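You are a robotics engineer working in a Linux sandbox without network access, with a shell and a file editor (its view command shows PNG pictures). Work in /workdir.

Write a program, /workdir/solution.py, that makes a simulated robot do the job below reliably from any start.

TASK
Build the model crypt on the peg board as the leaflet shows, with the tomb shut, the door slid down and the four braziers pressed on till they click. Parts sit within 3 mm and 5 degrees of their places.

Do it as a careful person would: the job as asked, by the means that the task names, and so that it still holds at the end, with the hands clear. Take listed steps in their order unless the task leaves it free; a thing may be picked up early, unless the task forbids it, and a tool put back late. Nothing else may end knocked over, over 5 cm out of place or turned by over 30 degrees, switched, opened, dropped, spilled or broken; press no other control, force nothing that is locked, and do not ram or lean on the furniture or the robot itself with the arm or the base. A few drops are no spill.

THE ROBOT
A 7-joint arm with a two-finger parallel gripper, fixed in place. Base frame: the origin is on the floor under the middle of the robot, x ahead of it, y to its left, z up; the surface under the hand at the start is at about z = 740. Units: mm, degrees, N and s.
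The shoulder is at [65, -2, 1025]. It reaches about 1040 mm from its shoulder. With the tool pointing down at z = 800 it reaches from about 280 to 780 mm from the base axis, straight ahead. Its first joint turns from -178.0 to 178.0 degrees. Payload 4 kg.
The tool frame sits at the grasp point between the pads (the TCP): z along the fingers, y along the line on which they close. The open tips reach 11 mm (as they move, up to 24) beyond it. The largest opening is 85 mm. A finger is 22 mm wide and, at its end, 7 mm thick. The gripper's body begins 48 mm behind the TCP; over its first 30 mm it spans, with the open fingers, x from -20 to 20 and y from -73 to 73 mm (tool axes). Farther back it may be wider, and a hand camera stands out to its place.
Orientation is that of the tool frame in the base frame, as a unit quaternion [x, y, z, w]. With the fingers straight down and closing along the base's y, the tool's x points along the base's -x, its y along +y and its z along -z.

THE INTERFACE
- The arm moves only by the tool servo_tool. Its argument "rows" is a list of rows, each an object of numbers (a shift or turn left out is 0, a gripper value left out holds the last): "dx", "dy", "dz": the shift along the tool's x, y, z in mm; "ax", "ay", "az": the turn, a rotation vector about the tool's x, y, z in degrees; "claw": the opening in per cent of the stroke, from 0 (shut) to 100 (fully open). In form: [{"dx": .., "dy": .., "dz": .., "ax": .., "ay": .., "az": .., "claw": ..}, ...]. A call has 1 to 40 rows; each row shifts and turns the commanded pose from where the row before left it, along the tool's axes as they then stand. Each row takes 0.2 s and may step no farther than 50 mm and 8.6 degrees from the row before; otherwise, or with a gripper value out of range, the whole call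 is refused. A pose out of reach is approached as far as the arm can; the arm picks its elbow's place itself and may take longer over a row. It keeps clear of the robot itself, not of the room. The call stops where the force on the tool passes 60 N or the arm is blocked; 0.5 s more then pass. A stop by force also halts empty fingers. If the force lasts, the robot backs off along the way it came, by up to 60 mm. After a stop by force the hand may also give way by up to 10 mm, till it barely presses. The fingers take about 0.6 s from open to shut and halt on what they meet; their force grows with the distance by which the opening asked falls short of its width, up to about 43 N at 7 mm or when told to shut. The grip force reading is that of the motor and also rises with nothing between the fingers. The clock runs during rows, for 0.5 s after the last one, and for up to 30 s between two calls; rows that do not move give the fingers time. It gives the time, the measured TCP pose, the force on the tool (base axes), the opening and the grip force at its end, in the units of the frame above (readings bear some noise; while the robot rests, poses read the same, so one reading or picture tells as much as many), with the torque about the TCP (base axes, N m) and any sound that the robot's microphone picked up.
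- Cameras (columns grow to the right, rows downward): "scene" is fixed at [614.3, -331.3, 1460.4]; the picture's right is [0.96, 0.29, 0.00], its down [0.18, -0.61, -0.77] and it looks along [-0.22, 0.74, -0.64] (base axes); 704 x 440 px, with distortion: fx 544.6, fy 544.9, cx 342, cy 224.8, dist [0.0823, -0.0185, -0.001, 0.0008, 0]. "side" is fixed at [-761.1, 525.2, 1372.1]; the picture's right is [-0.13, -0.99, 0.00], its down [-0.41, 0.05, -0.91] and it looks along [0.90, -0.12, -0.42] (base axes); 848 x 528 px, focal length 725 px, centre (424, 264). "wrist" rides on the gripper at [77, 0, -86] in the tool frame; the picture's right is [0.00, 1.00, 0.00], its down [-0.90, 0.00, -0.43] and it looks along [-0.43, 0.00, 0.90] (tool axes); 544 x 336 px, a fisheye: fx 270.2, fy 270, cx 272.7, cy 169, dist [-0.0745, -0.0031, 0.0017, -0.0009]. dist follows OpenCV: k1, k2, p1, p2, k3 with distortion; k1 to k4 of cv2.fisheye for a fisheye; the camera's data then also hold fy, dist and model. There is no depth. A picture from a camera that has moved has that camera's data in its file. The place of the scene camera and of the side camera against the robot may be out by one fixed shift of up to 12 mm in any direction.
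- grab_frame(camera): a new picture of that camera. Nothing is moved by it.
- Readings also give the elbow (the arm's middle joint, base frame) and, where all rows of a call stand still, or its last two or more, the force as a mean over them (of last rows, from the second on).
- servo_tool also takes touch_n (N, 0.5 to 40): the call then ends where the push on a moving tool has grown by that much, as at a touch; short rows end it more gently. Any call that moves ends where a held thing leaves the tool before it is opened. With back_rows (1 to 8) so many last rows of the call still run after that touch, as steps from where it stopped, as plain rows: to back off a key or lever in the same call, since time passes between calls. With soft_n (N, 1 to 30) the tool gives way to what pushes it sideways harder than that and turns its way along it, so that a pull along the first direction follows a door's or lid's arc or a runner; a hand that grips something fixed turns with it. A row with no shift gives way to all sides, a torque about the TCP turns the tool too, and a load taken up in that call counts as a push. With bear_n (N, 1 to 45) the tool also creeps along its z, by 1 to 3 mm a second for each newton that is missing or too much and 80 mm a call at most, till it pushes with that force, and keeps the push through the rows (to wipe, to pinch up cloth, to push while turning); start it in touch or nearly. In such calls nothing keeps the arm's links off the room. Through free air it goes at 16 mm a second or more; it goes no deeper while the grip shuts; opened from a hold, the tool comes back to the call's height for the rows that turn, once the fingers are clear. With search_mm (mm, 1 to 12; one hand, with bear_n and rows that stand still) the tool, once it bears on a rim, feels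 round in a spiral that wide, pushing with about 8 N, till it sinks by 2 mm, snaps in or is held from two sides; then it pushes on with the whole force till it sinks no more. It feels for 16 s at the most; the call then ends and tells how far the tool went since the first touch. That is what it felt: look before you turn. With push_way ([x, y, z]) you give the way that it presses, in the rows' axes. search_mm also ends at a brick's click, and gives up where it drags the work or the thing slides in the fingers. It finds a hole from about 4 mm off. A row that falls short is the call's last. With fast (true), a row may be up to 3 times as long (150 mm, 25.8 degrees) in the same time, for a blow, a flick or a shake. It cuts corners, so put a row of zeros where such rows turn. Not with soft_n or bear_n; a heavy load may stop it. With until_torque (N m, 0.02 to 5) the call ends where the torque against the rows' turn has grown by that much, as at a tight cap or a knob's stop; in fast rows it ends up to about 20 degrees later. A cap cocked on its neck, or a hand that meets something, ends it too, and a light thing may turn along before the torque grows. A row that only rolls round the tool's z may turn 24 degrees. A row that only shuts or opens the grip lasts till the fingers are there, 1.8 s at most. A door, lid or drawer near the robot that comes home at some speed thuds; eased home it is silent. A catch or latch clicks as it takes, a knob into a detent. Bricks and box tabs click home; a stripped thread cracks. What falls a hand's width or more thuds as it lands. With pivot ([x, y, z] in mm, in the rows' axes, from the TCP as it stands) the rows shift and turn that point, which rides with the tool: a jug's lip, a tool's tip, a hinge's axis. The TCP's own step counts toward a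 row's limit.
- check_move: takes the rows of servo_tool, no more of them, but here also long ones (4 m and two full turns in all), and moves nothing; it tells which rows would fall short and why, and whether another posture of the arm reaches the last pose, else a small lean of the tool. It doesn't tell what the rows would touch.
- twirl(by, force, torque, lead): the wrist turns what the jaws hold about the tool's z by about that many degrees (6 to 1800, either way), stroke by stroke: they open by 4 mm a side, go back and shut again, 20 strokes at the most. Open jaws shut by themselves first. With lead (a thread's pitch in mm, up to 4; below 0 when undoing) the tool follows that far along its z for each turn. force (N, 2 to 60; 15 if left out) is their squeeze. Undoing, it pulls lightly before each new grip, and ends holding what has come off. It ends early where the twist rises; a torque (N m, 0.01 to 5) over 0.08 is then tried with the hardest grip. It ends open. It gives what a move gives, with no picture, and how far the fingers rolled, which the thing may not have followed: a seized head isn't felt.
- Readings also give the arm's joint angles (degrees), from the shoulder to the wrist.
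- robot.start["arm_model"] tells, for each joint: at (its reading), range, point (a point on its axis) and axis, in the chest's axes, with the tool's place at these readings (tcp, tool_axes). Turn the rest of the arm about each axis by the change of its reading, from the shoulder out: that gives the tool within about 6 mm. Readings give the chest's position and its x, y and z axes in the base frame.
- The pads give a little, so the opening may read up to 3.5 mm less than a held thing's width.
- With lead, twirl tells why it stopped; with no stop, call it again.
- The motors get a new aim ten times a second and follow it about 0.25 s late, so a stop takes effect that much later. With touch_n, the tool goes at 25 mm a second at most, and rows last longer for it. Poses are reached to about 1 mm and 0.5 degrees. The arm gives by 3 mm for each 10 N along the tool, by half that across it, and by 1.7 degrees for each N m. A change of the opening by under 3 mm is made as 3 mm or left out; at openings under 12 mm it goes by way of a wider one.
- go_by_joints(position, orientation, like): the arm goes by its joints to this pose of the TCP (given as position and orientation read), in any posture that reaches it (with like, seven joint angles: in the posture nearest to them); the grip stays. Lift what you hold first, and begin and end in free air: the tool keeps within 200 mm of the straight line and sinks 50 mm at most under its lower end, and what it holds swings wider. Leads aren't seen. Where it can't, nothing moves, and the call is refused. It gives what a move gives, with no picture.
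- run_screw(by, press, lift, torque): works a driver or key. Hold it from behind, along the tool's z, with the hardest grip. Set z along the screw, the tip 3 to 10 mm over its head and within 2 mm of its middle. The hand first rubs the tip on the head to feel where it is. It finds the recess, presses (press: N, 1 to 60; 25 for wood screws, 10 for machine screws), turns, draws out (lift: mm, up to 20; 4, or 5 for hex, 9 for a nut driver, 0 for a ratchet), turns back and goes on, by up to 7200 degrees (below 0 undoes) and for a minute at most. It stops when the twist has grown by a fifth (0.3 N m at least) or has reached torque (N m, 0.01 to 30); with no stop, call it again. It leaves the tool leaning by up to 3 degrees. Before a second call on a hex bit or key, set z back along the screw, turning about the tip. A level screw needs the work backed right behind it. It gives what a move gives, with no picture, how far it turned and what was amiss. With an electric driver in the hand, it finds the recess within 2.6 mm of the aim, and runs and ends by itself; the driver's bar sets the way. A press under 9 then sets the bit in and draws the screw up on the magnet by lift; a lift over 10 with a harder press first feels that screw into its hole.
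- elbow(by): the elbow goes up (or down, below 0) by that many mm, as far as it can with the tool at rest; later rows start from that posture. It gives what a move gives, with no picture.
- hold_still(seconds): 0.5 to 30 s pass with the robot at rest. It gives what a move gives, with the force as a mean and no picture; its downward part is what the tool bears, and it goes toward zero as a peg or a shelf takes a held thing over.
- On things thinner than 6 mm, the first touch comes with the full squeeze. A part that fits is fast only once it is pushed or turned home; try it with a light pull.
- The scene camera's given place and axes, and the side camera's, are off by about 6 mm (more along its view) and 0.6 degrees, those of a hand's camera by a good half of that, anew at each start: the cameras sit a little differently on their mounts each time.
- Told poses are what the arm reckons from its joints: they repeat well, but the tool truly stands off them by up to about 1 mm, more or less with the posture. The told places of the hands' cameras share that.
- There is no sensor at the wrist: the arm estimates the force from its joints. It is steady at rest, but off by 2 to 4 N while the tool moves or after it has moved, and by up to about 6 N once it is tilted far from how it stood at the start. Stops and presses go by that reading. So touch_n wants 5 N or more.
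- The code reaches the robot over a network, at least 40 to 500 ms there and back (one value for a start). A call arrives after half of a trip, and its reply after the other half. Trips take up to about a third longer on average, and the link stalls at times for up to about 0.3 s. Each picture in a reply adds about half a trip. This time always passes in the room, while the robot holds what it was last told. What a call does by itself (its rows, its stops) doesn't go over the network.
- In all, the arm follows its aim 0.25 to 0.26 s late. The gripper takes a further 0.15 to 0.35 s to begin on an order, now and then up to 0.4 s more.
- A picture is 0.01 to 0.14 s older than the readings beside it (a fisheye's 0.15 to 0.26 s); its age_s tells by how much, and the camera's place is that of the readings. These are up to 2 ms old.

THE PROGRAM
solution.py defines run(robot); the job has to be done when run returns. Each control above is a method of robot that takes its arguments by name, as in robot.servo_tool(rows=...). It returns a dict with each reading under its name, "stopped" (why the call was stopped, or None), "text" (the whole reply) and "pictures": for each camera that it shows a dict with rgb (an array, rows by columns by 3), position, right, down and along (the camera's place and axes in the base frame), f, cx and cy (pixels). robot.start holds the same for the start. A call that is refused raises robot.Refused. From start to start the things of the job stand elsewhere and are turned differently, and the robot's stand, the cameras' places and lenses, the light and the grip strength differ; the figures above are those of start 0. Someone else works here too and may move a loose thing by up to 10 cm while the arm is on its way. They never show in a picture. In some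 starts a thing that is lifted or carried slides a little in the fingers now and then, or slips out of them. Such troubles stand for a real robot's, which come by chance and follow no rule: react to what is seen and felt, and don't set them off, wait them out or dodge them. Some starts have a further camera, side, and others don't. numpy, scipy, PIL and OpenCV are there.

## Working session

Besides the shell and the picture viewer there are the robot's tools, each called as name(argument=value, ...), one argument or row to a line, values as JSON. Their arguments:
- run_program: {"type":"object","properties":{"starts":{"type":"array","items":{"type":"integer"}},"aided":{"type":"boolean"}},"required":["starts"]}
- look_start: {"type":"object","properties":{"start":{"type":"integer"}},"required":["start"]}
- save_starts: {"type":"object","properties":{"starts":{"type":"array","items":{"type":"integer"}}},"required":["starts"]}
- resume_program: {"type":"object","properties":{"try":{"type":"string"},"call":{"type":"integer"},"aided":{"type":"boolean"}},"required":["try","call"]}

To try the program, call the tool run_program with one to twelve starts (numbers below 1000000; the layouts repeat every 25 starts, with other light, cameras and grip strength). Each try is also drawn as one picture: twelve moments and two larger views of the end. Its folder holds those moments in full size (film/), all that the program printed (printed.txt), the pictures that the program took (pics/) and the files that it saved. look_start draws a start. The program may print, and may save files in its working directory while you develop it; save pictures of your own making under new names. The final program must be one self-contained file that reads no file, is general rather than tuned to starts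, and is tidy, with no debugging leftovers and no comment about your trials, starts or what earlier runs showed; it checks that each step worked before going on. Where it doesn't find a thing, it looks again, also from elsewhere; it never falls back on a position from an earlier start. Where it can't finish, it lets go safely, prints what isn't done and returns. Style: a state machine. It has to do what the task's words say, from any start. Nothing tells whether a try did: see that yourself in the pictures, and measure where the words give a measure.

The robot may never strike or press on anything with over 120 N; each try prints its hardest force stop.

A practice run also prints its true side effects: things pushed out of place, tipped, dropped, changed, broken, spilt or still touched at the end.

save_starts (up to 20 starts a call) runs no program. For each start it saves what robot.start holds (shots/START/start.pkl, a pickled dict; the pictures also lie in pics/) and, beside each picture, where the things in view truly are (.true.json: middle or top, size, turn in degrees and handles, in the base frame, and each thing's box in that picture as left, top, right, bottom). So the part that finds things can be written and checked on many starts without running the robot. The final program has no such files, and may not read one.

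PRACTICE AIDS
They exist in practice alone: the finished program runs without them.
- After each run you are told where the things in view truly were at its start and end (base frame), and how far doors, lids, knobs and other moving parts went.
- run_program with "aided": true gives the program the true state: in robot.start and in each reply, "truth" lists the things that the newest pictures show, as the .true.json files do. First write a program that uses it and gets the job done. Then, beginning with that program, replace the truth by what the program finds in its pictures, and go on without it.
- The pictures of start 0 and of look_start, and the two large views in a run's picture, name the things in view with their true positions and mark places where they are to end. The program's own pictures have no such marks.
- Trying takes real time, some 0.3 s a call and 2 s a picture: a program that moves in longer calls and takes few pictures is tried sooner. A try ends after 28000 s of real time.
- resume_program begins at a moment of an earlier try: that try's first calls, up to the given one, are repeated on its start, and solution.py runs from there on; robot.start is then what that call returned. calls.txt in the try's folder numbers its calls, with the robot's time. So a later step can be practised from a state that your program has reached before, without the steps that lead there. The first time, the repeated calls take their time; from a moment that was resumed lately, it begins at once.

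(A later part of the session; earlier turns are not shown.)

```bash
cd /workdir; wc -l src/*.py; cat src/00_head.py src/10_models.py src/15_hand.py src/20_view.py
```

```text
  167 src/00_head.py
  104 src/10_models.py
  102 src/15_hand.py
  175 src/20_view.py
   52 src/30_board.py
   48 src/35_track.py
  244 src/40_survey.py
   99 src/45_world.py
  230 src/50_plan.py
  115 src/60_arm.py
  327 src/70_job.py
 1663 total
"""Builds the model crypt on the peg board, step by step as its leaflet shows.

The hand's camera finds the parts by their outlines against the green mat. A planner
picks a grasp that is clear both where a part lies and where it belongs, and sets the
part down in between when there is none. Every step is checked by sight and by feel.
Lengths are in mm, angles in degrees, forces in N.
"""
import enum
import functools
import itertools
from collections import Counter, namedtuple

import cv2
import numpy as np
from scipy.optimize import least_squares
from scipy.spatial import ConvexHull
from scipy.spatial.transform import Rotation


# ---------------------------------------------------------------- poses and shapes

QUARTERS = (0, 90, 180, 270)


def pose(x=0.0, y=0.0, z=0.0, yaw=0.0, pitch=0.0, roll=0.0):
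    """A 4 x 4 transform: a shift, then turns about z, y and x."""
    angles = np.radians([yaw, pitch, roll])
    (cz, cy, cx), (sz, sy, sx) = np.cos(angles), np.sin(angles)
    return np.array([[cz * cy, cz * sy * sx - sz * cx, cz * sy * cx + sz * sx, x],
                     [sz * cy, sz * sy * sx + cz * cx, sz * sy * cx - cz * sx, y],
                     [-sy, cy * sx, cy * cx, z],
                     [0.0, 0.0, 0.0, 1.0]])


def to_pose(vector):
    """The transform for a shift and a rotation vector."""
    frame = np.eye(4)
    frame[:3, :3] = cv2.Rodrigues(np.radians(vector[3:]))[0]
    frame[:3, 3] = vector[:3]
    return frame


def to_vector(frame):
    """The shift and the rotation vector of a transform."""
    return np.r_[frame[:3, 3], Rotation.from_matrix(frame[:3, :3]).as_rotvec(degrees=True)]


def inverse(frame):
    return np.linalg.inv(frame)


def apply(frame, points):
    return np.asarray(points, float) @ frame[:3, :3].T + frame[:3, 3]


def distance(a, b):
    """How far apart two poses are, and by what angle they differ."""
    step = to_vector(inverse(a) @ b)
    return np.linalg.norm(step[:3]), np.linalg.norm(step[3:])


def unit(vectors):
    return vectors / np.maximum(np.linalg.norm(vectors, axis=-1, keepdims=True), 1e-12)


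class Solid:
    """A convex piece of a thing, given by its corners."""

    def __init__(self, corners, material):
        self.corners = np.asarray(corners, float)
        self.material = material
        self.planes = np.unique(ConvexHull(self.corners).equations.round(5), axis=0)
        low, high = self.corners.min(0), self.corners.max(0)
        self.centre, self.half = (low + high) / 2, (high - low) / 2
        self.radius = np.linalg.norm(self.half)

    def cast(self, origin, rays):
        """The distance at which each ray meets the solid; infinite for a miss."""
        depth = np.full(len(rays), np.inf)
        toward = self.centre - origin
        near = np.flatnonzero(rays @ toward > np.sqrt(max(toward @ toward - self.radius ** 2, 0)))
        slope = rays[near] @ self.planes[:, :3].T
        slope[np.abs(slope) < 1e-9] = 1e-9
        reach = -(self.planes[:, :3] @ origin + self.planes[:, 3]) / slope
        enter = np.where(slope < 0, reach, 0).max(1)
        leave = np.where(slope > 0, reach, np.inf).min(1)
        depth[near] = np.where(enter < leave, enter, np.inf)
        return depth

    def rim(self, origin, spacing):
        """Points along the outline seen from origin, each with its outward direction."""
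        along = unit(self.centre - origin)
        across = unit(np.cross(along, [0.31, 0.52, 0.05]))
        rays = self.corners - origin
        flat = rays @ np.array([across, np.cross(along, across)]).T / np.maximum(rays @ along, 1)[:, None]
        ring = self.corners[cv2.convexHull(np.float32(flat * 1e3), returnPoints=False)[:, 0]]
        sides = np.roll(ring, -1, 0) - ring
        outward = unit(np.cross(ring - origin, sides))
        outward *= np.sign(np.sum(outward * (ring - self.corners.mean(0)), 1))[:, None]
        lengths = np.linalg.norm(sides, axis=1)
        ends = np.cumsum(lengths)
        marks = np.arange(spacing / 2, ends[-1], spacing)
        side = np.searchsorted(ends, marks)
        share = 1 - (ends[side] - marks) / lengths[side]
        return ring[side] + share[:, None] * sides[side], outward[side]


def block(xs, ys, zs, material='stone'):
    return Solid(list(itertools.product(xs, ys, zs)), material)


def drum(radii, heights, material, x=0.0, y=0.0):
    """An upright round solid with the given radius at each height."""
    turn = np.linspace(0, 2 * np.pi, 16, endpoint=False)
    return Solid([(x + r * np.cos(a), y + r * np.sin(a), z) for r, z in zip(radii, heights) for a in turn],
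                 material)


def cast(solids, frame, origin, rays):
    """For each ray the distance to the nearest of the posed solids, and that solid's number."""
    origin, rays = apply(inverse(frame), origin), rays @ frame[:3, :3]
    depths = np.array([solid.cast(origin, rays) for solid in solids])
    return depths.min(0), depths.argmin(0)


class Boxes:
    """Oriented boxes, for telling whether things would touch."""

    def __init__(self, frames, halves):
        self.frames, self.halves = np.reshape(frames, (-1, 4, 4)), np.reshape(halves, (-1, 3))

    @staticmethod
    def around(solids, margin=0.0):
        return Boxes([pose(*s.centre) for s in solids], [s.half + margin for s in solids])

    @staticmethod
    def join(groups):
        return Boxes(np.concatenate([g.frames for g in groups]), np.concatenate([g.halves for g in groups]))

    def at(self, frames):
        """The boxes carried to one pose, or to each of several."""
        frames = np.reshape(frames, (-1, 1, 4, 4))
        return Boxes(frames @ self.frames, np.tile(self.halves, (len(frames), 1)))

    def corners(self):
        signs = np.array(list(itertools.product((-1, 1), repeat=3)))
        return (np.einsum('nij,nkj->nki', self.frames[:, :3, :3], self.halves[:, None] * signs)
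                + self.frames[:, None, :3, 3]).reshape(-1, 3)

    def bounds(self):
        return self.frames[:, :3, 3], np.einsum('nij,nj->ni', np.abs(self.frames[:, :3, :3]), self.halves)

    def gap(self, other, enough=10.0):
        """The least gap to the other boxes, up to enough; below zero where they overlap."""
        (mine, my_size), (theirs, their_size) = self.bounds(), other.bounds()
        a, b = np.nonzero(np.all(np.abs(mine[:, None] - theirs) < my_size[:, None] + their_size + enough, 2))
        if not len(a):
            return enough
        axes_a, axes_b = (f[:, :3, :3].transpose(0, 2, 1) for f in (self.frames[a], other.frames[b]))
        crossed = np.cross(axes_a[:, :, None], axes_b[:, None]).reshape(-1, 9, 3)
        axes = np.concatenate([axes_a, axes_b, unit(crossed + 1e-7 * axes_a[:, :1])], 1)
        apart = np.abs(np.einsum('nkj,nj->nk', axes, theirs[b] - mine[a]))
        for own, halves in ((axes_a, self.halves[a]), (axes_b, other.halves[b])):
            apart -= np.einsum('nki,ni->nk', np.abs(axes @ own.transpose(0, 2, 1)), halves)
        return min(enough, apart.max(1).min())


# ---------------------------------------------------------------- the kit

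EDGE = 25.4          # half a tile
PITCH = 51.8         # from peg to peg
WALL_Y = 19.9        # the middle of a tile's wall
PIN = 17.4           # a corner's pin, from the middle of its tile
BOARD_HEIGHT = 14.0
BASE, STONES, THICK = (-EDGE, EDGE), (-24.7, 24.7), (15.1, 25.0)

TILE = [block(BASE, BASE, (0, 5), 'wood'), block(STONES, STONES, (5, 11.6))]
STAND = [block((-27.5, 27.5), (-18, 18), (-4, 20), 'wood')]
PEGS = np.array([(i * PITCH, j * PITCH, 3.6) for i in (-1, 0, 1) for j in (-1, 0, 1)])
BOARD = [block((-92, 92), (-104, 92), (-BOARD_HEIGHT, 0), 'board'),
         block((-19, 19), (-103, -78), (0, 5)), block((-19, 19), (-91, -78), (5, 10))]
BOARD += [block((x - 6.5, x + 6.5), (y - 6.5, y + 6.5), (0, 5.5), 'cream') for x, y, _ in PEGS]

SOLIDS = {
    'floor': TILE + [block((-4.2, 4.2), (-11, 11), (11, 18))],
    'wall': TILE + [block(STONES, THICK, (11, 63))],
    'doorway': TILE + [block((side * 17, side * 24.2), (14.6, 25.2), (11, 52.5)) for side in (-1, 1)]
    + [block((side * 13.2, side * 17), (14.6, 25.2), (11, 52)) for side in (-1, 1)],
    'corner': TILE + [block((-25, 24.7), THICK, (11, 63)), block((-25, -15.1), (-24.7, 25), (11, 63)),
                      block((-25.1, -9.4), (9.4, 25.1), (11, 67)), drum((3, 3), (67, 74), 'stone', -PIN, PIN)],
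    'tomb': [block((-12, 12), (-21, 21), (0, 3), 'cream')]
    + [block((side * 8, side * 12), (-21, 21), (3, 18), 'cream') for side in (-1, 1)]
    + [block((-8, 8), (side * 17, side * 21), (3, 18), 'cream') for side in (-1, 1)],
    'lid': [block((-7.5, 7.5), (-16.5, 16.5), (0, 4.3), 'cream'), block((-13, 13), (-22, 22), (4.3, 10.3), 'cream'),
            Solid([(-7.5, 0, 10.3), (7.5, 0, 10.3), (0, -16, 10.3), (0, 16, 10.3), (0, 0, 13)], 'gold')],
    'door': [block((-15, 15), (-2, 2), (0, 40), 'plank'), block((-24.2, 24.2), (-4.9, 4.9), (40, 50.2))],
    'brazier': [drum((8, 8), (0, 11), 'black'), drum((8, 9, 9), (11, 15, 16.6), 'black'),
                drum((7.8, 6, 0.5), (16.6, 20, 29), 'flame')],
}
TILES = ('floor', 'wall', 'doorway', 'corner')
IN_STAND = pose(z=4)

Slot = namedtuple('Slot', 'kind x y z yaw')    # on the board: its origin is the centre peg, the doorstep is at -y
SLOTS = [Slot('floor', 0, 0, 0, 0), Slot('tomb', 0, 0, 13, 0), Slot('lid', 0, 0, 27.1, 0),
         Slot('wall', 0, PITCH, 0, 0), Slot('wall', -PITCH, 0, 0, 90), Slot('wall', PITCH, 0, 0, -90),
         Slot('doorway', 0, -PITCH, 0, 180),
         Slot('corner', -PITCH, PITCH, 0, 0), Slot('corner', -PITCH, -PITCH, 0, 90),
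         Slot('corner', PITCH, -PITCH, 0, 180), Slot('corner', PITCH, PITCH, 0, -90),
         Slot('door', 0, -PITCH - WALL_Y, 13, 0)]
SLOTS += [Slot('brazier', i * (PITCH + PIN), j * (PITCH + PIN), 67, 0) for i in (-1, 1) for j in (-1, 1)]
FLOOR_JOINTS = np.array([(x, -10.6, 12) for x in range(7, 23, 2)] + [(9.5, -y, 12) for y in range(13, 23, 2)])

# Log ratios of red and blue to green and log brightness against the mat: their means, then their spreads.
MATERIALS = {
    'stone': ((0.0, 0.0, 0.25), (0.07, 0.08, 0.6)),
    'board': ((0.0, 0.02, -0.25), (0.07, 0.07, 0.3)),
    'cream': ((0.04, -0.16, 0.45), (0.08, 0.08, 0.6)),
    'wood': ((0.09, -0.28, 0.1), (0.15, 0.14, 0.6)),
    'gold': ((0.16, -0.52, 0.3), (0.15, 0.25, 0.6)),
    'plank': ((0.22, -0.33, -0.8), (0.15, 0.2, 0.5)),
    'black': ((-0.02, -0.06, -0.55), (0.17, 0.17, 0.45)),
    'flame': ((0.47, -0.72, 0.15), (0.22, 0.3, 0.5)),
}
TELLING_MATERIALS = {'tomb': 'cream', 'lid': 'gold', 'door': 'plank', 'brazier': 'flame'}


def resting_poses(kind):
    """The ways in which a part can lie on a table at z = 0, its usual one first."""
    if kind == 'brazier':
        return [pose(z=9, pitch=84) @ pose(z=-14.5), pose()]
    solids = SOLIDS[kind]
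    middle = np.average([s.centre for s in solids], 0, [s.half.prod() for s in solids])
    hull = ConvexHull(np.concatenate([s.corners for s in solids]))
    rests = [pose()]
    for plane in sorted(hull.equations, key=lambda p: -p[:3] @ middle - p[3]):
        down, height = plane[:3], -plane[:3] @ middle - plane[3]
        foot = middle + height * down
        if (hull.equations @ np.r_[foot, 1]).max() < 0.1 and all(rest[2, :3] @ down > -0.99 for rest in rests):
            rest = np.eye(4)
            rest[:3, :3] = Rotation.align_vectors([[0, 0, -1]], [down])[0].as_matrix()
            rests.append(pose(z=height) @ rest @ pose(*-middle))
    return rests


class Thing:
    """Something on the table: its solids, their pose, and the room to leave round them."""

    def __init__(self, solids, frame, margin):
        self.solids, self.pose, self.margin = solids, frame, margin

    @property
    def place(self):
        return apply(self.pose, np.mean([s.centre for s in self.solids], 0))

    def boxes(self, caution=1.0):
        return Boxes.around(self.solids, caution * self.margin).at(self.pose)


class Part(Thing):
    """A loose part of the kit, with the views that it was found in. An upright door comes with its stand."""

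    def __init__(self, kind, frame, quality=0.0, views=()):
        self.kind, self.quality, self.views = kind, quality, list(views)
        self.in_stand = kind == 'door' and frame[2, 2] > 0.95
        super().__init__(SOLIDS[kind] + (STAND if self.in_stand else []), frame, 2.5)


USUAL_RESTS = [(kind, IN_STAND if kind == 'door' else resting_poses(kind)[0]) for kind in SOLIDS]
FALLEN_RESTS = [(kind, rest) for kind in SOLIDS for rest in resting_poses(kind)[1:]]


# ---------------------------------------------------------------- the hand and the arm

CAMERA = pose(77, 0, -86, pitch=-25.45)    # in the tool's frame; it looks along its z
FULLY_OPEN = 85.0
PALM = block((-20, 20), (-40, 40), (-80, -48))
HOUSING = [PALM, block((-42, 42), (-42, 42), (-150, -78)),
           block((40, 98), (-20, 20), (-125, -72)), block((0, 90), (-50, 50), (-185, -135)),
           block((-74, -38), (-19, 19), (-130, -76)), block((-49, 49), (-35, 35), (-365, -140)),
           block((-35, 35), (-49, 49), (-365, -140)), block((-75, 75), (-75, 75), (-365, -255))]
SHOULDER = np.array([60.0, 0.0, 1024.8])
UPPER_ARM, FOREARM, HAND = 420.8, 314.3, 309.5

# The joints but the third, which stays near zero: the range that is used, and how wide its uneasy ends are.
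LOWEST_JOINTS = np.array([-60, -60, 16, -100, 15, -162])
HIGHEST_JOINTS = np.array([150, 120, 138, 100, 110, 162])
UNEASY = np.array([10, 10, 20, 40, 15, 45])


def bearing(point):
    """The direction in which the shoulder sees a point."""
    return np.degrees(np.arctan2(point[1] - SHOULDER[1], point[0] - SHOULDER[0]))


def around_shoulder(radius, direction, z):
    return np.r_[SHOULDER[:2] + radius * pose(yaw=direction)[:2, 0], z]


def tip_reach(opening):
    """How far the finger tips stand out beyond the grasp point."""
    return np.sqrt(57.15 ** 2 - (opening / 2 - 4.9) ** 2) - 33.0


@functools.lru_cache(maxsize=None)
def finger_solids(opening):
    """Pads, their carriers and the links of both fingers, in the tool's frame."""
    face, tip = opening / 2, tip_reach(opening)
    solids = []
    for side in (-1, 1):
        for width, inner, outer, back, front in ((11, 0, 7.5, 38, 0), (13.5, 3, 14, 45, 19), (19.5, 1, 15, 58, 37),
                                                 (14, 10, 33, 60, 36)):
            solids.append(block((-width, width), (side * (face + inner), side * (face + outer)),
                                (tip - back, tip - front), 'black'))
        solids.append(block((-20, 20), (side * 8, side * (62 + opening / 8)), (-95, tip - 56), 'black'))
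    return solids


@functools.lru_cache(maxsize=None)
def hand_boxes(opening):
    return Boxes.join([Boxes.around(finger_solids(opening)), Boxes.around(HOUSING, 3)])


@functools.lru_cache(maxsize=None)
def hand_corners(opening):
    corners = hand_boxes(opening).corners()
    return corners[ConvexHull(corners).vertices]


def tool_pose(joints):
    swing, lift, bend, twist, flex, roll = joints
    return pose(*SHOULDER, yaw=swing, pitch=lift) @ pose(z=UPPER_ARM, pitch=bend) \
        @ pose(z=FOREARM, yaw=-twist, pitch=flex) @ pose(z=HAND, yaw=180 - roll)


def joints_for(tools):
    """The joint angles for one tool pose or for many, with the elbow up."""
    def corner(a, b, opposite):
        return np.arccos(np.clip((a ** 2 + b ** 2 - opposite ** 2) / (2 * a * b), -1, 1))

    wrist = tools[..., :3, 3] - HAND * tools[..., :3, 2] - SHOULDER
    span = np.linalg.norm(wrist, axis=-1)
    swing = np.arctan2(wrist[..., 1], wrist[..., 0])
    lift = np.arccos(wrist[..., 2] / span) - corner(UPPER_ARM, span, FOREARM)
    bend = np.pi - corner(UPPER_ARM, FOREARM, span)
    forearm = Rotation.from_euler('ZY', np.stack([swing, lift + bend], -1)).as_matrix()
    hand = np.swapaxes(forearm, -1, -2) @ tools[..., :3, :3]
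    twist = -np.arctan2(hand[..., 1, 2], hand[..., 0, 2])
    flex = np.arccos(np.clip(hand[..., 2, 2], -1, 1))
    roll = np.arctan2(hand[..., 2, 1], hand[..., 2, 0])
    return np.degrees(np.stack([swing, lift, bend, twist, flex, roll], -1))


def strain(tools):
    """Zero for tool poses that the arm reaches with ease, more near its limits, infinite beyond them."""
    joints = joints_for(tools)
    spare = np.minimum(joints - LOWEST_JOINTS, HIGHEST_JOINTS - joints) / UNEASY
    return np.where(spare.min(-1) < 0, np.inf, np.sum(np.clip(1 - spare, 0, 1) ** 2, -1))


def leaned(tool):
    """The tool pose, leaning about its grasp point as far as it takes to bring the wrist within reach."""
    radial = pose(*tool[:3, 3], yaw=bearing(tool[:3, 3]))
    for lean in np.arange(0, 45, 0.5):
        result = radial @ pose(pitch=-lean) @ inverse(radial) @ tool
        if joints_for(result)[2] >= LOWEST_JOINTS[2]:
            break
    return result


def raised(tool, height):
    return leaned(pose(z=height) @ tool)


# ---------------------------------------------------------------- seeing

MAT_COLOUR = np.float32([66, 110, 91])
BLOOM = 1.35    # pixels by which an edge spreads to its darker side, per unit of log brightness


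def colour_features(rgb):
    red, green, blue = np.moveaxis(np.log(np.float32(rgb) + 8), -1, 0)
    return np.stack([red - green, blue - green, green - np.log(MAT_COLOUR[1] + 8)], -1)


def likeness(features, material):
    mean, spread = MATERIALS[material]
    return np.exp(-0.5 * np.sum(((features - mean) / spread) ** 2, -1))


def camera_pose(picture):
    frame = pose(*picture['position'])
    axes = np.transpose([picture[name] for name in ('right', 'down', 'along')])
    frame[:3, :3] = Rotation.from_matrix(axes).as_matrix()
    return frame


class View:
    """A picture of the hand's fisheye camera, with its colours balanced on the mat."""

    def __init__(self, picture, tool, opening, correction):
        self.focal = np.array([picture['f'], picture['fy']])
        self.middle = np.array([picture['cx'], picture['cy']])
        self.lens = np.r_[np.asarray(picture['dist'])[::-1], 1.0]
        self.told, self.tool = camera_pose(picture), tool
        self.correct(correction)

        rgb = np.float32(picture['rgb'])
        red, green, blue = cv2.split(rgb)
        sure = (red < 0.75 * green) & (blue < green) & (blue > 0.6 * green) & (green > 30)
        self.rgb = rgb * MAT_COLOUR / np.median(rgb[sure], 0) if sure.sum() > 1000 else rgb
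        red, green, blue = cv2.split(self.rgb)
        self.light = np.log(0.3 * red + 0.6 * green + 0.1 * blue + 8)
        self.green = green - 0.6 * red - 0.4 * blue
        self.matness = np.minimum(self.green / 0.31, (green - red) / 0.4) / (green + 12)

        mat = np.uint8(self.matness > 0.45)
        self.into_mat = cv2.distanceTransform(mat, cv2.DIST_L2, 3) - cv2.distanceTransform(1 - mat, cv2.DIST_L2, 3)
        self.colour = colour_features(self.rgb)

        rows, columns = np.indices(red.shape)
        inside = np.hypot(columns - self.middle[0], rows - self.middle[1]) < 0.97 * self.focal[0]
        self.open = np.float32(inside & (self.mask(finger_solids(opening) + [PALM], tool, 2) == 0))

    def correct(self, correction):
        self.pose = self.told @ correction
        self.origin = self.pose[:3, 3]

    def project(self, points):
        local = (np.asarray(points) - self.origin) @ self.pose[:3, :3]
        radius = np.hypot(local[..., 0], local[..., 1]) + 1e-9
        angle = np.minimum(np.arctan2(radius, local[..., 2]), 1.7)
        scale = angle * np.polyval(self.lens, angle ** 2) / radius
        return local[..., :2] * scale[..., None] * self.focal + self.middle

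    def rays(self, pixels):
        flat = (np.asarray(pixels, float) - self.middle) / self.focal
        angle = radius = np.linalg.norm(flat, axis=-1) + 1e-9
        for _ in range(6):
            angle = radius / np.polyval(self.lens, angle ** 2)
        local = np.concatenate([flat * (np.sin(angle) / radius)[..., None], np.cos(angle)[..., None]], -1)
        return local @ self.pose[:3, :3].T

    @staticmethod
    def sample(image, pixels):
        """The image's values at a list or a grid of pixel places; zero outside it."""
        grid = np.float32(pixels if pixels.ndim == 3 else pixels[None])
        values = cv2.remap(image, grid[..., 0], grid[..., 1], cv2.INTER_LINEAR)
        return values if pixels.ndim == 3 else values[0]

    def shows(self, points):
        """Whether the points lie in the picture and clear of the fingers."""
        return self.sample(self.open, self.project(points)) > 0.99

    def mask(self, solids, frame, grow=0):
        """The pixels that the posed solids cover, grown or shrunk by some pixels."""
        image = np.zeros(self.green.shape, np.uint8)
        origin = apply(inverse(frame), self.origin)
        for solid in solids:
            ring = self.project(apply(frame, solid.rim(origin, max(1.0, solid.radius / 40))[0]))
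            cv2.fillPoly(image, [np.int32(np.round(ring * 8))], 1, shift=3)
        kernel = cv2.getStructuringElement(cv2.MORPH_ELLIPSE, (2 * abs(grow) + 1,) * 2)
        return (cv2.dilate if grow > 0 else cv2.erode)(image, kernel)

    def hide(self, solids, frame):
        """Leaves a posed thing out of the picture, like the fingers."""
        self.open = self.open * (1 - self.mask(solids, frame, 4))

    def faces(self, solids, frame, most):
        """Up to so many pixels within a posed thing, with the point and the solid that each shows."""
        pixels = np.argwhere(self.mask(solids, frame, -1) * self.open)[:, ::-1]
        pixels = pixels[::len(pixels) // most + 1]
        rays = self.rays(pixels)
        depth, number = cast(solids, frame, self.origin, rays)
        hit = np.isfinite(depth)
        return pixels[hit], self.origin + rays[hit] * depth[hit, None], number[hit]

    def outline(self, solids, frame, spacing):
        """The outline of a posed thing: points in its own frame, their pixels and outward normals."""
        origin = apply(inverse(frame), self.origin)
        points, outward = (np.concatenate(c) for c in zip(*(solid.rim(origin, spacing) for solid in solids)))
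        free = np.isinf(cast(solids, np.eye(4), origin, unit(points + outward - origin))[0])
        points, outward = points[free], outward[free]
        pixels = self.project(apply(frame, points))
        return points, pixels, unit(self.project(apply(frame, points + 0.2 * outward)) - pixels)

    def mat_edges(self, pixels, normals, reach):
        """How far out along each normal the mat begins (nan if not within reach), and where it can be seen."""
        offsets = np.arange(-2 * np.ceil(reach) - 6, 2 * np.ceil(reach) + 7) / 2
        grid = pixels[:, None] + offsets[:, None] * normals[:, None]
        mat, green, clear = self.sample(self.matness, grid) > 0.4, self.sample(self.green, grid), \
            self.sample(self.open, grid) > 0.99
        begins = ~mat[:, 5:-7] & mat[:, 6:-6] & ~mat[:, 2:-10] & mat[:, 9:-3] & clear[:, :-12] & clear[:, 12:]
        nearest = np.where(begins, np.abs(offsets[6:-6]), np.inf).argmin(1)
        each = np.arange(len(pixels))
        window = green[each[:, None], nearest[:, None] + np.arange(12)]
        inner, outer = window[:, :2].mean(1), window[:, -2:].mean(1)
        rise = np.clip((window - inner[:, None]) / np.maximum(outer - inner, 1)[:, None], -0.2, 1.2)
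        found = offsets[nearest + 11] + 0.25 - 0.5 * rise.sum(1)
        light = self.sample(self.light, pixels[:, None] + (found[:, None] + [-2.2, 2.2])[..., None] * normals[:, None])
        found -= BLOOM * (light[:, 0] - light[:, 1])
        middle = len(offsets) // 2
        return np.where(begins[each, nearest] & (outer - inner > 6), found, np.nan), \
            clear[:, middle - 6] & clear[:, middle + 6]


Fit = namedtuple('Fit', 'pose share doubt')
FLAT = np.array([4.0, 4.0, 0, 0, 0, 8.0])    # the freedom of a thing that lies on the table


def fit_outline(views, solids, frame, freedom, reaches=(5, 2.5, 1.5, 1.2), pivot=None, spacing=2.0):
    """Moves a thing till its outline lies on the edge of the mat in all views.

    freedom tells how far it may plausibly shift and turn in the axes of pivot. The result has
    the share of the visible outline that matched, and the doubt left in each of those six ways.
    """
    pivot = pose(*frame[:3, 3]) if pivot is None else pivot
    base, freedom, state = inverse(pivot) @ frame, np.asarray(freedom, float), np.zeros(6)
    loose = np.flatnonzero(freedom)
    share, doubt = 0.0, freedom.copy()
    for reach in reaches:
        matches, visible = [], 0
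        for view in views:
            scale = view.focal[0] / np.linalg.norm(frame[:3, 3] - view.origin)
            points, pixels, normals = view.outline(solids, frame, spacing)
            offsets, clear = view.mat_edges(pixels, normals, max(reach * scale, 1.5))
            good = np.isfinite(offsets)
            matches.append((view, points[good], (pixels + offsets[:, None] * normals)[good], normals[good]))
            visible += clear.sum()

        def misses(vector):
            placed = pivot @ to_pose(vector) @ base
            return np.concatenate([np.sum((view.project(apply(placed, points)) - targets) * normals, 1)
                                   for view, points, targets, normals in matches])

        for _ in range(3):
            miss = misses(state)
            if len(miss) < 8:
                return Fit(frame, 0.0, freedom)
            slopes = np.transpose([misses(state + 0.01 * np.eye(6)[k]) - miss for k in loose]) / 0.01
            weights = 0.5 / (1 + (miss / max(0.6, 0.4 * reach)) ** 2)
            normal = slopes.T @ (slopes * weights[:, None]) + np.diag(freedom[loose] ** -2)
            state[loose] -= np.linalg.solve(normal, slopes.T @ (miss * weights) + state[loose] / freedom[loose] ** 2)
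        frame = pivot @ to_pose(state) @ base
        share = np.sum(np.abs(misses(state)) < 1.5) / max(visible, 1)
        doubt[loose] = np.sqrt(np.diag(np.linalg.inv(normal)))
    return Fit(frame, share, doubt)
```

```bash
cd /workdir; cat src/30_board.py src/35_track.py src/40_survey.py src/45_world.py
```

```text
def surface(view, image, frame, half, step):
    """An image resampled on a square in the x-y plane of a pose, with the square's x and y."""
    axis = np.arange(-half, half + step / 2, step)
    x, y = np.meshgrid(axis, axis)
    return view.sample(image, view.project(apply(frame, np.stack([x, y, 0 * x], -1)))), x, y


def peg_pixels(view, board):
    """The pegs that a view shows well, and the pixels at which it shows them."""
    warmth = view.rgb[..., 0] - view.rgb[..., 2]
    found = []
    for peg in PEGS:
        frame = board @ pose(*peg)
        ray = view.origin - frame[:3, 3]
        if np.linalg.norm(ray) > 560 or unit(ray)[2] < 0.7:
            continue
        for half in (22, 14):
            patch, x, y = surface(view, warmth, frame, half, 0.5)
            ground, top = np.percentile(patch, [40, 97])
            weights = np.clip(((patch - ground) / max(top - ground, 15) - 0.3) / 0.4, 0, 1) + 1e-9
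            frame = frame @ pose(np.average(x, weights=weights), np.average(y, weights=weights))
        if 100 < weights.sum() / 4 < 280 and surface(view, view.open, frame, 12, 2)[0].min() > 0.99:
            found.append((peg, view.project(frame[:3, 3])))
    return np.reshape([f[0] for f in found], (-1, 3)), np.reshape([f[1] for f in found], (-1, 2))


def calibrate(views, board):
    """Finds from the pegs both how the camera sits on its mount and where the board is.

    Returns the camera's correction and the board's pose, or None if the pegs don't agree. The board's
    wider margin tells the side of the doorstep.
    """
    state = np.zeros(10)
    expected = np.array([5, 5, 5, 0.6, 0.6, 0.6, 20, 20, 0.1, 10])

    def misses(vector):
        placed, parts = board @ pose(*vector[6:]), [0.3 * vector / expected]
        for view, (pegs, pixels) in zip(views, seen):
            view.correct(to_pose(vector[:6]))
            parts.append((view.project(apply(placed, pegs)) - pixels).ravel())
        return np.concatenate(parts)

    for _ in range(2):
        seen = [peg_pixels(view, board @ pose(*state[6:])) for view in views]
        state = least_squares(misses, state, loss='soft_l1', f_scale=0.3).x
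        miss = np.abs(misses(state)[10:])
    if sum(len(pegs) >= 4 for pegs, _ in seen) < 4 or np.median(miss) > 0.6:
        return None
    turns = [board @ pose(*state[6:]) @ pose(yaw=yaw) for yaw in QUARTERS]
    return to_pose(state[:6]), max(turns, key=lambda f: fit_outline(views, BOARD[:1], f, FLAT / 5, (2,)).share)


class Appearance:
    """How a part looked as it was gripped, for telling later how it sits in the fingers."""

    def __init__(self, view, solids, frame):
        pixels, points, _ = view.faces(solids, frame, 2500)
        self.points = apply(inverse(frame), points)
        self.patches = np.unique(pixels // 14 @ [1, 1000], return_inverse=True)[1]
        self.colours = view.colour[pixels[:, 1], pixels[:, 0]]

    def details(self, colours, weights):
        """Colours less the mean of their patch, which leaves out the shading that comes and goes."""
        means = np.transpose([np.bincount(self.patches, weights * channel) for channel in colours.T])
        means /= np.bincount(self.patches, weights)[:, None] + 1e-6
        return unit(((colours - means[self.patches]) * weights[:, None]).ravel())

    def difference(self, view, frame):
        pixels = view.project(apply(frame, self.points))
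        weights = view.sample(view.open, pixels)
        return self.details(view.sample(view.colour, pixels), weights) - self.details(self.colours, weights)

    def match(self, view, frame):
        """The correlation between the view and how the part should look at a pose."""
        if len(self.points) < 30 or view.shows(apply(frame, self.points)).mean() < 0.4:
            return 0.0
        return 1 - 0.5 * np.sum(self.difference(view, frame) ** 2)

    def follow(self, view, grasp, opening):
        """The grasp that the view shows, from the one last known, and how well it matches."""
        pads = pose(z=tip_reach(opening) - 8)

        def slid(vector):
            return pads @ pose(vector[0], vector[3], vector[1], pitch=vector[2]) @ inverse(pads) @ inverse(grasp)

        def refined(start):
            def misses(vector):
                return np.r_[self.difference(view, view.tool @ slid(vector)), vector * (0.012, 0.012, 0.008, 0.2)]
            vector = least_squares(lambda v: misses(v - 100), start + 100, diff_step=0.002, max_nfev=15).x - 100
            return self.match(view, view.tool @ slid(vector)), tuple(vector)

        best = refined(np.zeros(4))
        if best[0] < 0.8:
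            starts = np.array(list(itertools.product(range(-12, 13, 2), range(-9, 16, 3), (-16, -8, 0, 8, 16), [0])))
            order = np.argsort([-self.match(view, view.tool @ slid(start)) for start in starts])
            other = max(refined(starts[k]) for k in order[:4])
            best = other if other[0] > best[0] + 0.1 else best
        return inverse(slid(best[1])), best[0]


# ---------------------------------------------------------------- surveying the table

CELL, MAP_CORNER, MAP_SIZE = 2.0, np.array([-350.0, -450.0]), 780
LEAFLET_LEAN, LEAFLET_SECTION = 27.0, ((0, 0), (0, 315), (178, 91))


def best_views(views, point, count):
    """The nearest views that show a point well."""
    around = point + 20 * np.array([(1, 1, 0), (1, -1, 0), (-1, 1, 0), (-1, -1, 0)])
    return sorted((v for v in views if v.shows(around).all()), key=lambda v: np.linalg.norm(v.origin - point))[:count]


def brightness(views, points):
    return np.mean([view.sample(view.light, view.project(points)) for view in views])


def colour_agreement(view, solids, frame):
    """From 0 to 1, how well a view shows the colours that a posed thing should have."""
    pixels, _, number = view.faces(solids, frame, 400)
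    features = view.colour[pixels[:, 1], pixels[:, 0]]
    materials = np.array([s.material for s in solids])[number]
    names = np.unique(materials)
    if not len(names):
        return 0.0
    return np.average([likeness(features[materials == name], name).mean() for name in names],
                      weights=[np.sqrt(np.sum(materials == name)) for name in names])


def judge(views, solids, frame):
    """How much outline a posed thing explains in the views, and from 0 to 1 how well it fits them."""
    length = matched = agreement = 0.0
    for view in views:
        rings = cv2.findContours(view.mask(solids, frame), cv2.RETR_LIST, cv2.CHAIN_APPROX_NONE)[0]
        if rings:
            columns, rows = np.concatenate(rings)[:, 0].T
            weights = view.open[rows, columns] * np.linalg.norm(frame[:3, 3] - view.origin) / view.focal[0]
            offsets = view.into_mat[rows, columns]
            length += weights.sum()
            matched += weights @ (np.exp(-(offsets / 2.2) ** 4) - 2.0 * (offsets > 2.5))
        agreement += colour_agreement(view, solids, frame) / len(views)
    return matched * agreement, matched * agreement / max(length, 1)


def floor_turned_right(views, frame):
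    """Of a floor tile's four quarter turns, the one whose small stones lie where the views show them."""
    turns = [frame @ pose(yaw=yaw) for yaw in QUARTERS]
    return min(turns, key=lambda turned: brightness(views, apply(turned, FLOOR_JOINTS)))


def to_cells(points):
    return (np.asarray(points)[..., :2] - MAP_CORNER) / CELL


def footprint(solids, frame, shape, corner=MAP_CORNER):
    """The cells of a map that lie under a posed thing."""
    image = np.zeros(shape, np.uint8)
    for solid in solids:
        ring = cv2.convexHull(np.float32((apply(frame, solid.corners)[:, :2] - corner) / CELL))
        cv2.fillConvexPoly(image, np.int32(np.round(ring * 8)), 1, shift=3)
    return image


def grown(mask, by):
    """A mask of the map, grown (or shrunk, below zero) by some mm."""
    kernel = cv2.getStructuringElement(cv2.MORPH_ELLIPSE, (2 * int(abs(by) / CELL) + 1,) * 2)
    return (cv2.dilate if by > 0 else cv2.erode)(np.uint8(mask), kernel) > 0


def blobs(mask, least_area):
    """The connected pieces of a mask, the largest first."""
    count, labels, stats, _ = cv2.connectedComponentsWithStats(np.uint8(mask))
    areas = stats[:, cv2.CC_STAT_AREA] * CELL ** 2
    return [labels == k for k in sorted(range(1, count), key=lambda k: -areas[k]) if areas[k] >= least_area]


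class Stencil:
    """A thing's footprint at all turns, for finding where it fills a piece of the map."""

    def __init__(self, solids, rest, step):
        self.rest, self.kernels = rest, {}
        self.half = int(max(np.hypot(*apply(rest, s.corners)[:, :2].T).max() for s in solids) / CELL) + 4
        for yaw in range(0, 360, step):
            inside = footprint(solids, pose(yaw=yaw) @ rest, (2 * self.half + 1,) * 2, -self.half * CELL) > 0
            core, ring = grown(inside, -2), grown(inside, 4) & ~inside
            self.kernels[yaw] = np.float32(core / max(core.sum(), 1) - 0.5 * ring / ring.sum())

    def placings(self, blob):
        left, top, width, height = cv2.boundingRect(np.uint8(blob))
        patch = np.pad(np.float32(blob[top:top + height, left:left + width]), self.half)
        found, chosen = [], []
        for yaw, kernel in self.kernels.items():
            _, fill, _, (column, row) = cv2.minMaxLoc(cv2.matchTemplate(patch, kernel, cv2.TM_CCORR))
            found.append((fill, yaw, *(MAP_CORNER + CELL * np.array([left + column, top + row]))))
        for fill, yaw, x, y in sorted(found, reverse=True):
            if fill > 0.68 and all(abs((yaw - other + 180) % 360 - 180) > 50 for _, _, other in chosen):
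                chosen.append((x, y, yaw))
        return [pose(x, y, yaw=yaw) @ self.rest for x, y, yaw in chosen]


def best_part(views, guesses):
    """Of some guessed parts, the one that explains the views best once it is fitted; None if none fits."""
    best, best_score = None, 0.0
    for guess in guesses:
        frame = fit_outline(views[:3], guess.solids, guess.pose, FLAT, (5, 3), spacing=3).pose
        score, quality = judge(views, guess.solids, frame)
        if quality > 0.2 and score > best_score:
            best, best_score = Part(guess.kind, frame, quality, views), score
    if best and best.kind == 'floor' and best.pose[2, 2] > 0.9:
        best.pose = floor_turned_right(views[:3], best.pose)
    return best


def seen_closely(view, part, kinds):
    """A part as a close view shows it, or None. A standing tile's kind and quarter turn are judged anew."""
    seen = best_part([view], [part])
    if seen and part.views and part.kind in TILES and part.pose[2, 2] > 0.99:
        guesses = [Part(kind, seen.pose @ pose(yaw=yaw)) for kind in TILES if kind in kinds for yaw in QUARTERS]
        seen = best_part([view], [max(guesses, key=lambda guess: judge([view] * 3 + part.views, guess.solids,
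                                                                       guess.pose)[0])])
    return seen and Part(seen.kind, seen.pose)


def unexplained(view, things, points):
    """Which of the points on the table the view shows as neither mat nor one of the things."""
    known = np.zeros(view.open.shape, np.uint8)
    for thing in things:
        known |= view.mask(thing.solids, thing.pose)
    strange = np.float32(view.into_mat < 0) * view.open * (1 - cv2.dilate(known, np.ones((7, 7))))
    return view.sample(strange, view.project(points)) > 0.5


class Survey:
    """What a set of views shows of the table: the bare mat, and what stands on it."""

    def __init__(self, views, table):
        self.views, self.table = views, table
        x, y = np.meshgrid(*(start + CELL * np.arange(MAP_SIZE) for start in MAP_CORNER))
        self.points = np.stack([x, y, np.full_like(x, table + 5)], -1)
        self.mat, steepest, rgb = np.zeros(x.shape, bool), np.zeros(x.shape), np.zeros(self.points.shape)
        for view in views:
            pixels = view.project(self.points)
            steep = unit(view.origin - self.points)[..., 2] * (view.sample(view.open, pixels) > 0.99)
            self.mat |= (steep > 0.6) & (view.sample(view.into_mat, pixels) > 0.9)
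            better = steep > steepest
            rgb[better], steepest[better] = view.sample(view.rgb, pixels)[better], steep[better]
        self.colour = colour_features(rgb)
        self.top = np.zeros(x.shape, np.uint8)
        for mat in blobs(self.mat, 50000)[:1]:
            cv2.fillConvexPoly(self.top, cv2.convexHull(cv2.findNonZero(np.uint8(mat))), 1)
        self.taken = grown(self.top, -6) & ~self.mat

    def cover(self, thing, margin=6):
        return grown(footprint(thing.solids, thing.pose, self.mat.shape), margin)

    def board(self):
        """A rough pose for the middle of the peg board's top, true but for quarter turns; or None."""
        dark = self.taken & grown(grown(likeness(self.colour, 'board') > 0.3, 16), -16)
        stencil = Stencil([block((-94, 94), (-94, 94), (-1, 0))], pose(z=self.table + BOARD_HEIGHT), 3)
        for blob in blobs(grown(grown(dark, -10), 10), 20000):
            for frame in stencil.placings(blob):
                return frame
        return None

    def leaflets(self, facing):
        """The leaflets, as wedges that lean back from the straight white edges that face the robot."""
        paper = (self.colour[..., 2] > 0.3) & (self.colour[..., 1] > -0.2)
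        ahead = np.int32(np.round(3 * pose(yaw=facing)[1::-1, 0]))
        edge = self.taken & grown(self.mat, 2) & np.roll(self.mat, ahead, (0, 1)) & np.roll(paper, -ahead, (0, 1))
        points, found = self.points[edge & np.roll(self.taken, -5 * ahead, (0, 1))], []
        while len(points) > 50:
            lines = []
            for yaw in facing + np.arange(-40, 40, 0.5):
                depth = np.sort(points @ pose(yaw=yaw)[:3, 0])
                counts = np.searchsorted(depth, depth + 4) - np.arange(len(depth))
                lines.append((counts.max(), yaw, depth[counts.argmax()] + 2))
            _, yaw, depth = max(lines)
            frame = pose(yaw=yaw) @ pose(depth, 0, self.table)
            behind, along, _ = apply(inverse(frame), points).T
            line = np.sort(along[np.abs(behind) < 4])
            run = max(np.split(line, np.flatnonzero(np.diff(line) > 90) + 1), key=len)
            if len(run) < 40:
                break
            wedge = Solid([(x, y, z) for x, z in LEAFLET_SECTION for y in (run[0] - 9, run[-1] + 9)], 'stone')
            found.append(Thing([wedge], frame @ pose(pitch=LEAFLET_LEAN), 6))
            points = points[(behind < -8) | (along < run[0] - 20) | (along > run[-1] + 20)]
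        return found

    def walls(self, facing):
        """Boxes that stand for whatever lies beyond the far edges of the mat."""
        frames = [pose(z=self.table, yaw=facing + turn) for turn in range(-40, 41, 5)]
        return [Boxes(frame @ pose((self.points[self.top > 0] @ frame[:3, 0]).max() + 130), (100, 2000, 2000))
                for frame in frames]

    def card(self):
        """The area of the large, flat sheets of card."""
        area = np.zeros_like(self.mat)
        for blob in blobs(grown(grown(self.taken & (likeness(self.colour, 'wood') > 0.3), -4), 4), 10000):
            area |= grown(grown(blob, 12), -6)
        return area

    def parts(self, area, rests):
        """The parts found within an area of the map, the surest first."""
        stencils = [(kind, Stencil(Part(kind, rest).solids, pose(z=self.table) @ rest, 6)) for kind, rest in rests]
        parts, pieces = [], blobs(area, 100) if rests else []
        while pieces:
            blob = pieces.pop()
            views = best_views(self.views, self.points[blob].mean(0), 6)
            guesses = (Part(kind, frame) for kind, stencil in stencils for frame in stencil.placings(blob))
            part = best_part(views, guesses) if views else None
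            if part:
                parts.append(part)
                area = area & ~self.cover(part)
                pieces += blobs(grown(grown(blob & area, -2), 2), 100)
        return sorted(parts, key=lambda part: -part.quality)

    def beyond(self, area, things):
        """That much of an area as isn't merely hidden behind the things."""
        return area & np.any([unexplained(view, things, self.points) for view in self.views], 0)

    def columns(self, area, height=None):
        """Upright blocks over an area of the map, as high as the views leave room for."""
        things = []
        for blob in blobs(area, 40):
            points = self.points[blob]
            squares = np.int32((points[:, :2] - points[:, :2].min(0)) // 70) @ [1, 1000]
            for square in np.unique(squares):
                cells = points[squares == square]
                (x, y), (length, width), yaw = cv2.minAreaRect(np.float32(cells[:, :2]))
                top = height or self.height_over(cells[::len(cells) // 60 + 1])
                solid = block((-length / 2 - 2, length / 2 + 2), (-width / 2 - 2, width / 2 + 2), (0, top))
                things.append(Thing([solid], pose(x, y, self.table, yaw), 3 + max(top - 100, 0) / 10))
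        return things

    def height_over(self, cells):
        levels = np.arange(5, 300, 5)
        points = cells[:, None] + levels[:, None] * [0, 0, 1]
        free = np.zeros(points.shape[:2], bool)
        free[:, -1] = True
        for view in self.views:
            pixels = view.project(points)
            free |= (view.sample(view.into_mat, pixels) > 0.9) & (view.sample(view.open, pixels) > 0.99)
        return 5.0 + levels[free.argmax(1).max()]


class World:
    """All that is known of the table: the crypt so far, the loose parts, and whatever is in the way."""

    def __init__(self, table):
        self.table, self.board = table, None
        self.built, self.loose, self.leaflets, self.clutter, self.walls = {}, [], [], [], []
        self.bare = np.zeros((MAP_SIZE, MAP_SIZE), bool)

    def crypt(self):
        if self.board is None:
            return []
        return [Thing(BOARD, self.board, 0)] + [Thing(SOLIDS[slot.kind], self.board @ frame, 0)
                                                for slot, frame in self.built.items()]

    def crypt_solids(self):
        """The solids of the board and of all that is built on it, in the board's frame."""
        return BOARD + [Solid(apply(frame, solid.corners), solid.material)
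                        for slot, frame in self.built.items() for solid in SOLIDS[slot.kind]]

    def things(self, but=()):
        return [t for t in self.crypt() + self.loose + self.leaflets + self.clutter if t not in but]

    def obstacles(self, but=(), floor=-20.0, caution=1.0):
        """Boxes round all things but some, round the table up to some height above it, and behind the table."""
        table = Boxes(pose(z=self.table + floor - 100), (2000, 2000, 100))
        return Boxes.join([table] + self.walls + [thing.boxes(caution) for thing in self.things(but)])

    def needed(self):
        """How many parts of each kind are still to be built in."""
        return Counter(slot.kind for slot in SLOTS if slot not in self.built)

    def missing(self):
        """How many of those haven't been found."""
        return self.needed() - Counter(part.kind for part in self.loose)

    def follow_board(self, views):
        """Follows the small shifts of the board; tells whether the views show it about where it was."""
        fit = fit_outline(views, self.crypt_solids(), self.board, (1.5, 1.5, 2, 0, 0, 0.5), (4, 2, 1.2), spacing=4)
        if fit.share > 0.8:
            self.board = pose(z=self.board[2, 3] - fit.pose[2, 3]) @ fit.pose
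        return fit.share > 0.55

    def find_moved_board(self, survey):
        """Looks for the board anew after it has been pushed away."""
        rough = survey.board()
        if rough is not None:
            rough = min((rough @ pose(yaw=yaw) for yaw in QUARTERS), key=lambda frame: distance(frame, self.board)[1])
            fit = fit_outline(best_views(survey.views, rough[:3, 3], 4), self.crypt_solids(), rough, 2 * FLAT,
                              (14, 8, 4, 2, 1.2), spacing=4)
            if fit.share > 0.55:
                self.board = fit.pose

    def presence(self, views):
        """For each slot that has been filled, from 0 to 1 how plainly the views show its part there."""
        solids = self.crypt_solids()
        owners = [None] * len(BOARD) + [slot for slot in self.built for _ in SOLIDS[slot.kind]]
        shown = [(view, *view.faces(solids, self.board, 12000)[::2]) for view in views]
        colours = np.concatenate([view.colour[pixels[:, 1], pixels[:, 0]] for view, pixels, _ in shown])
        mat = np.concatenate([view.into_mat[pixels[:, 1], pixels[:, 0]] > 1 for view, pixels, _ in shown])
        numbers = np.concatenate([number for _, _, number in shown])
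        presence = {}
        for slot in self.built:
            material = TELLING_MATERIALS.get(slot.kind, 'stone')
            own = np.isin(numbers, [k for k, solid in enumerate(solids)
                                    if owners[k] == slot and solid.material == material])
            presence[slot] = np.mean(likeness(colours[own], material) - 4 * mat[own]) if own.sum() > 20 else 1.0
        return presence

    def take_in(self, survey):
        """Replaces what was known of the loose things by what a survey shows."""
        self.leaflets = survey.leaflets(bearing(self.board[:3, 3])) or self.leaflets
        card = survey.card()
        area = survey.taken & ~card
        for thing in self.leaflets + self.crypt()[:1]:
            area &= ~survey.cover(thing)
        self.loose, self.clutter = [], []
        for rests, least_quality in ((USUAL_RESTS, 0.5), (USUAL_RESTS + FALLEN_RESTS, 0.2)):
            area = survey.beyond(area, self.things())
            for part in survey.parts(area, [(kind, rest) for kind, rest in rests if kind in self.missing()]):
                if part.kind in self.missing() and part.quality > least_quality:
                    self.loose.append(part)
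                    area &= ~survey.cover(part)
        area = grown(grown(survey.beyond(area, self.things()), -2), 2)
        self.clutter = survey.columns(area) + survey.columns(card, 6)
        self.walls = survey.walls(bearing(self.board[:3, 3]))
        self.bare = survey.mat & grown(survey.top, -6)
        for part in self.loose:
            self.bare |= survey.cover(part)

    def disturbed(self, view, place):
        """Whether the view shows something new on the mat near a place."""
        axis = np.arange(-130, 131, CELL)
        x, y = np.meshgrid(place[0] + axis, place[1] + axis)
        points = np.stack([x, y, np.full_like(x, self.table)], -1)
        bare = View.sample(np.float32(grown(self.bare, -4)), to_cells(points)) > 0.99
        bare &= unit(view.origin - points)[..., 2] > 0.55
        return bool(blobs(grown(bare & unexplained(view, self.things(), points), -2), 100))
```

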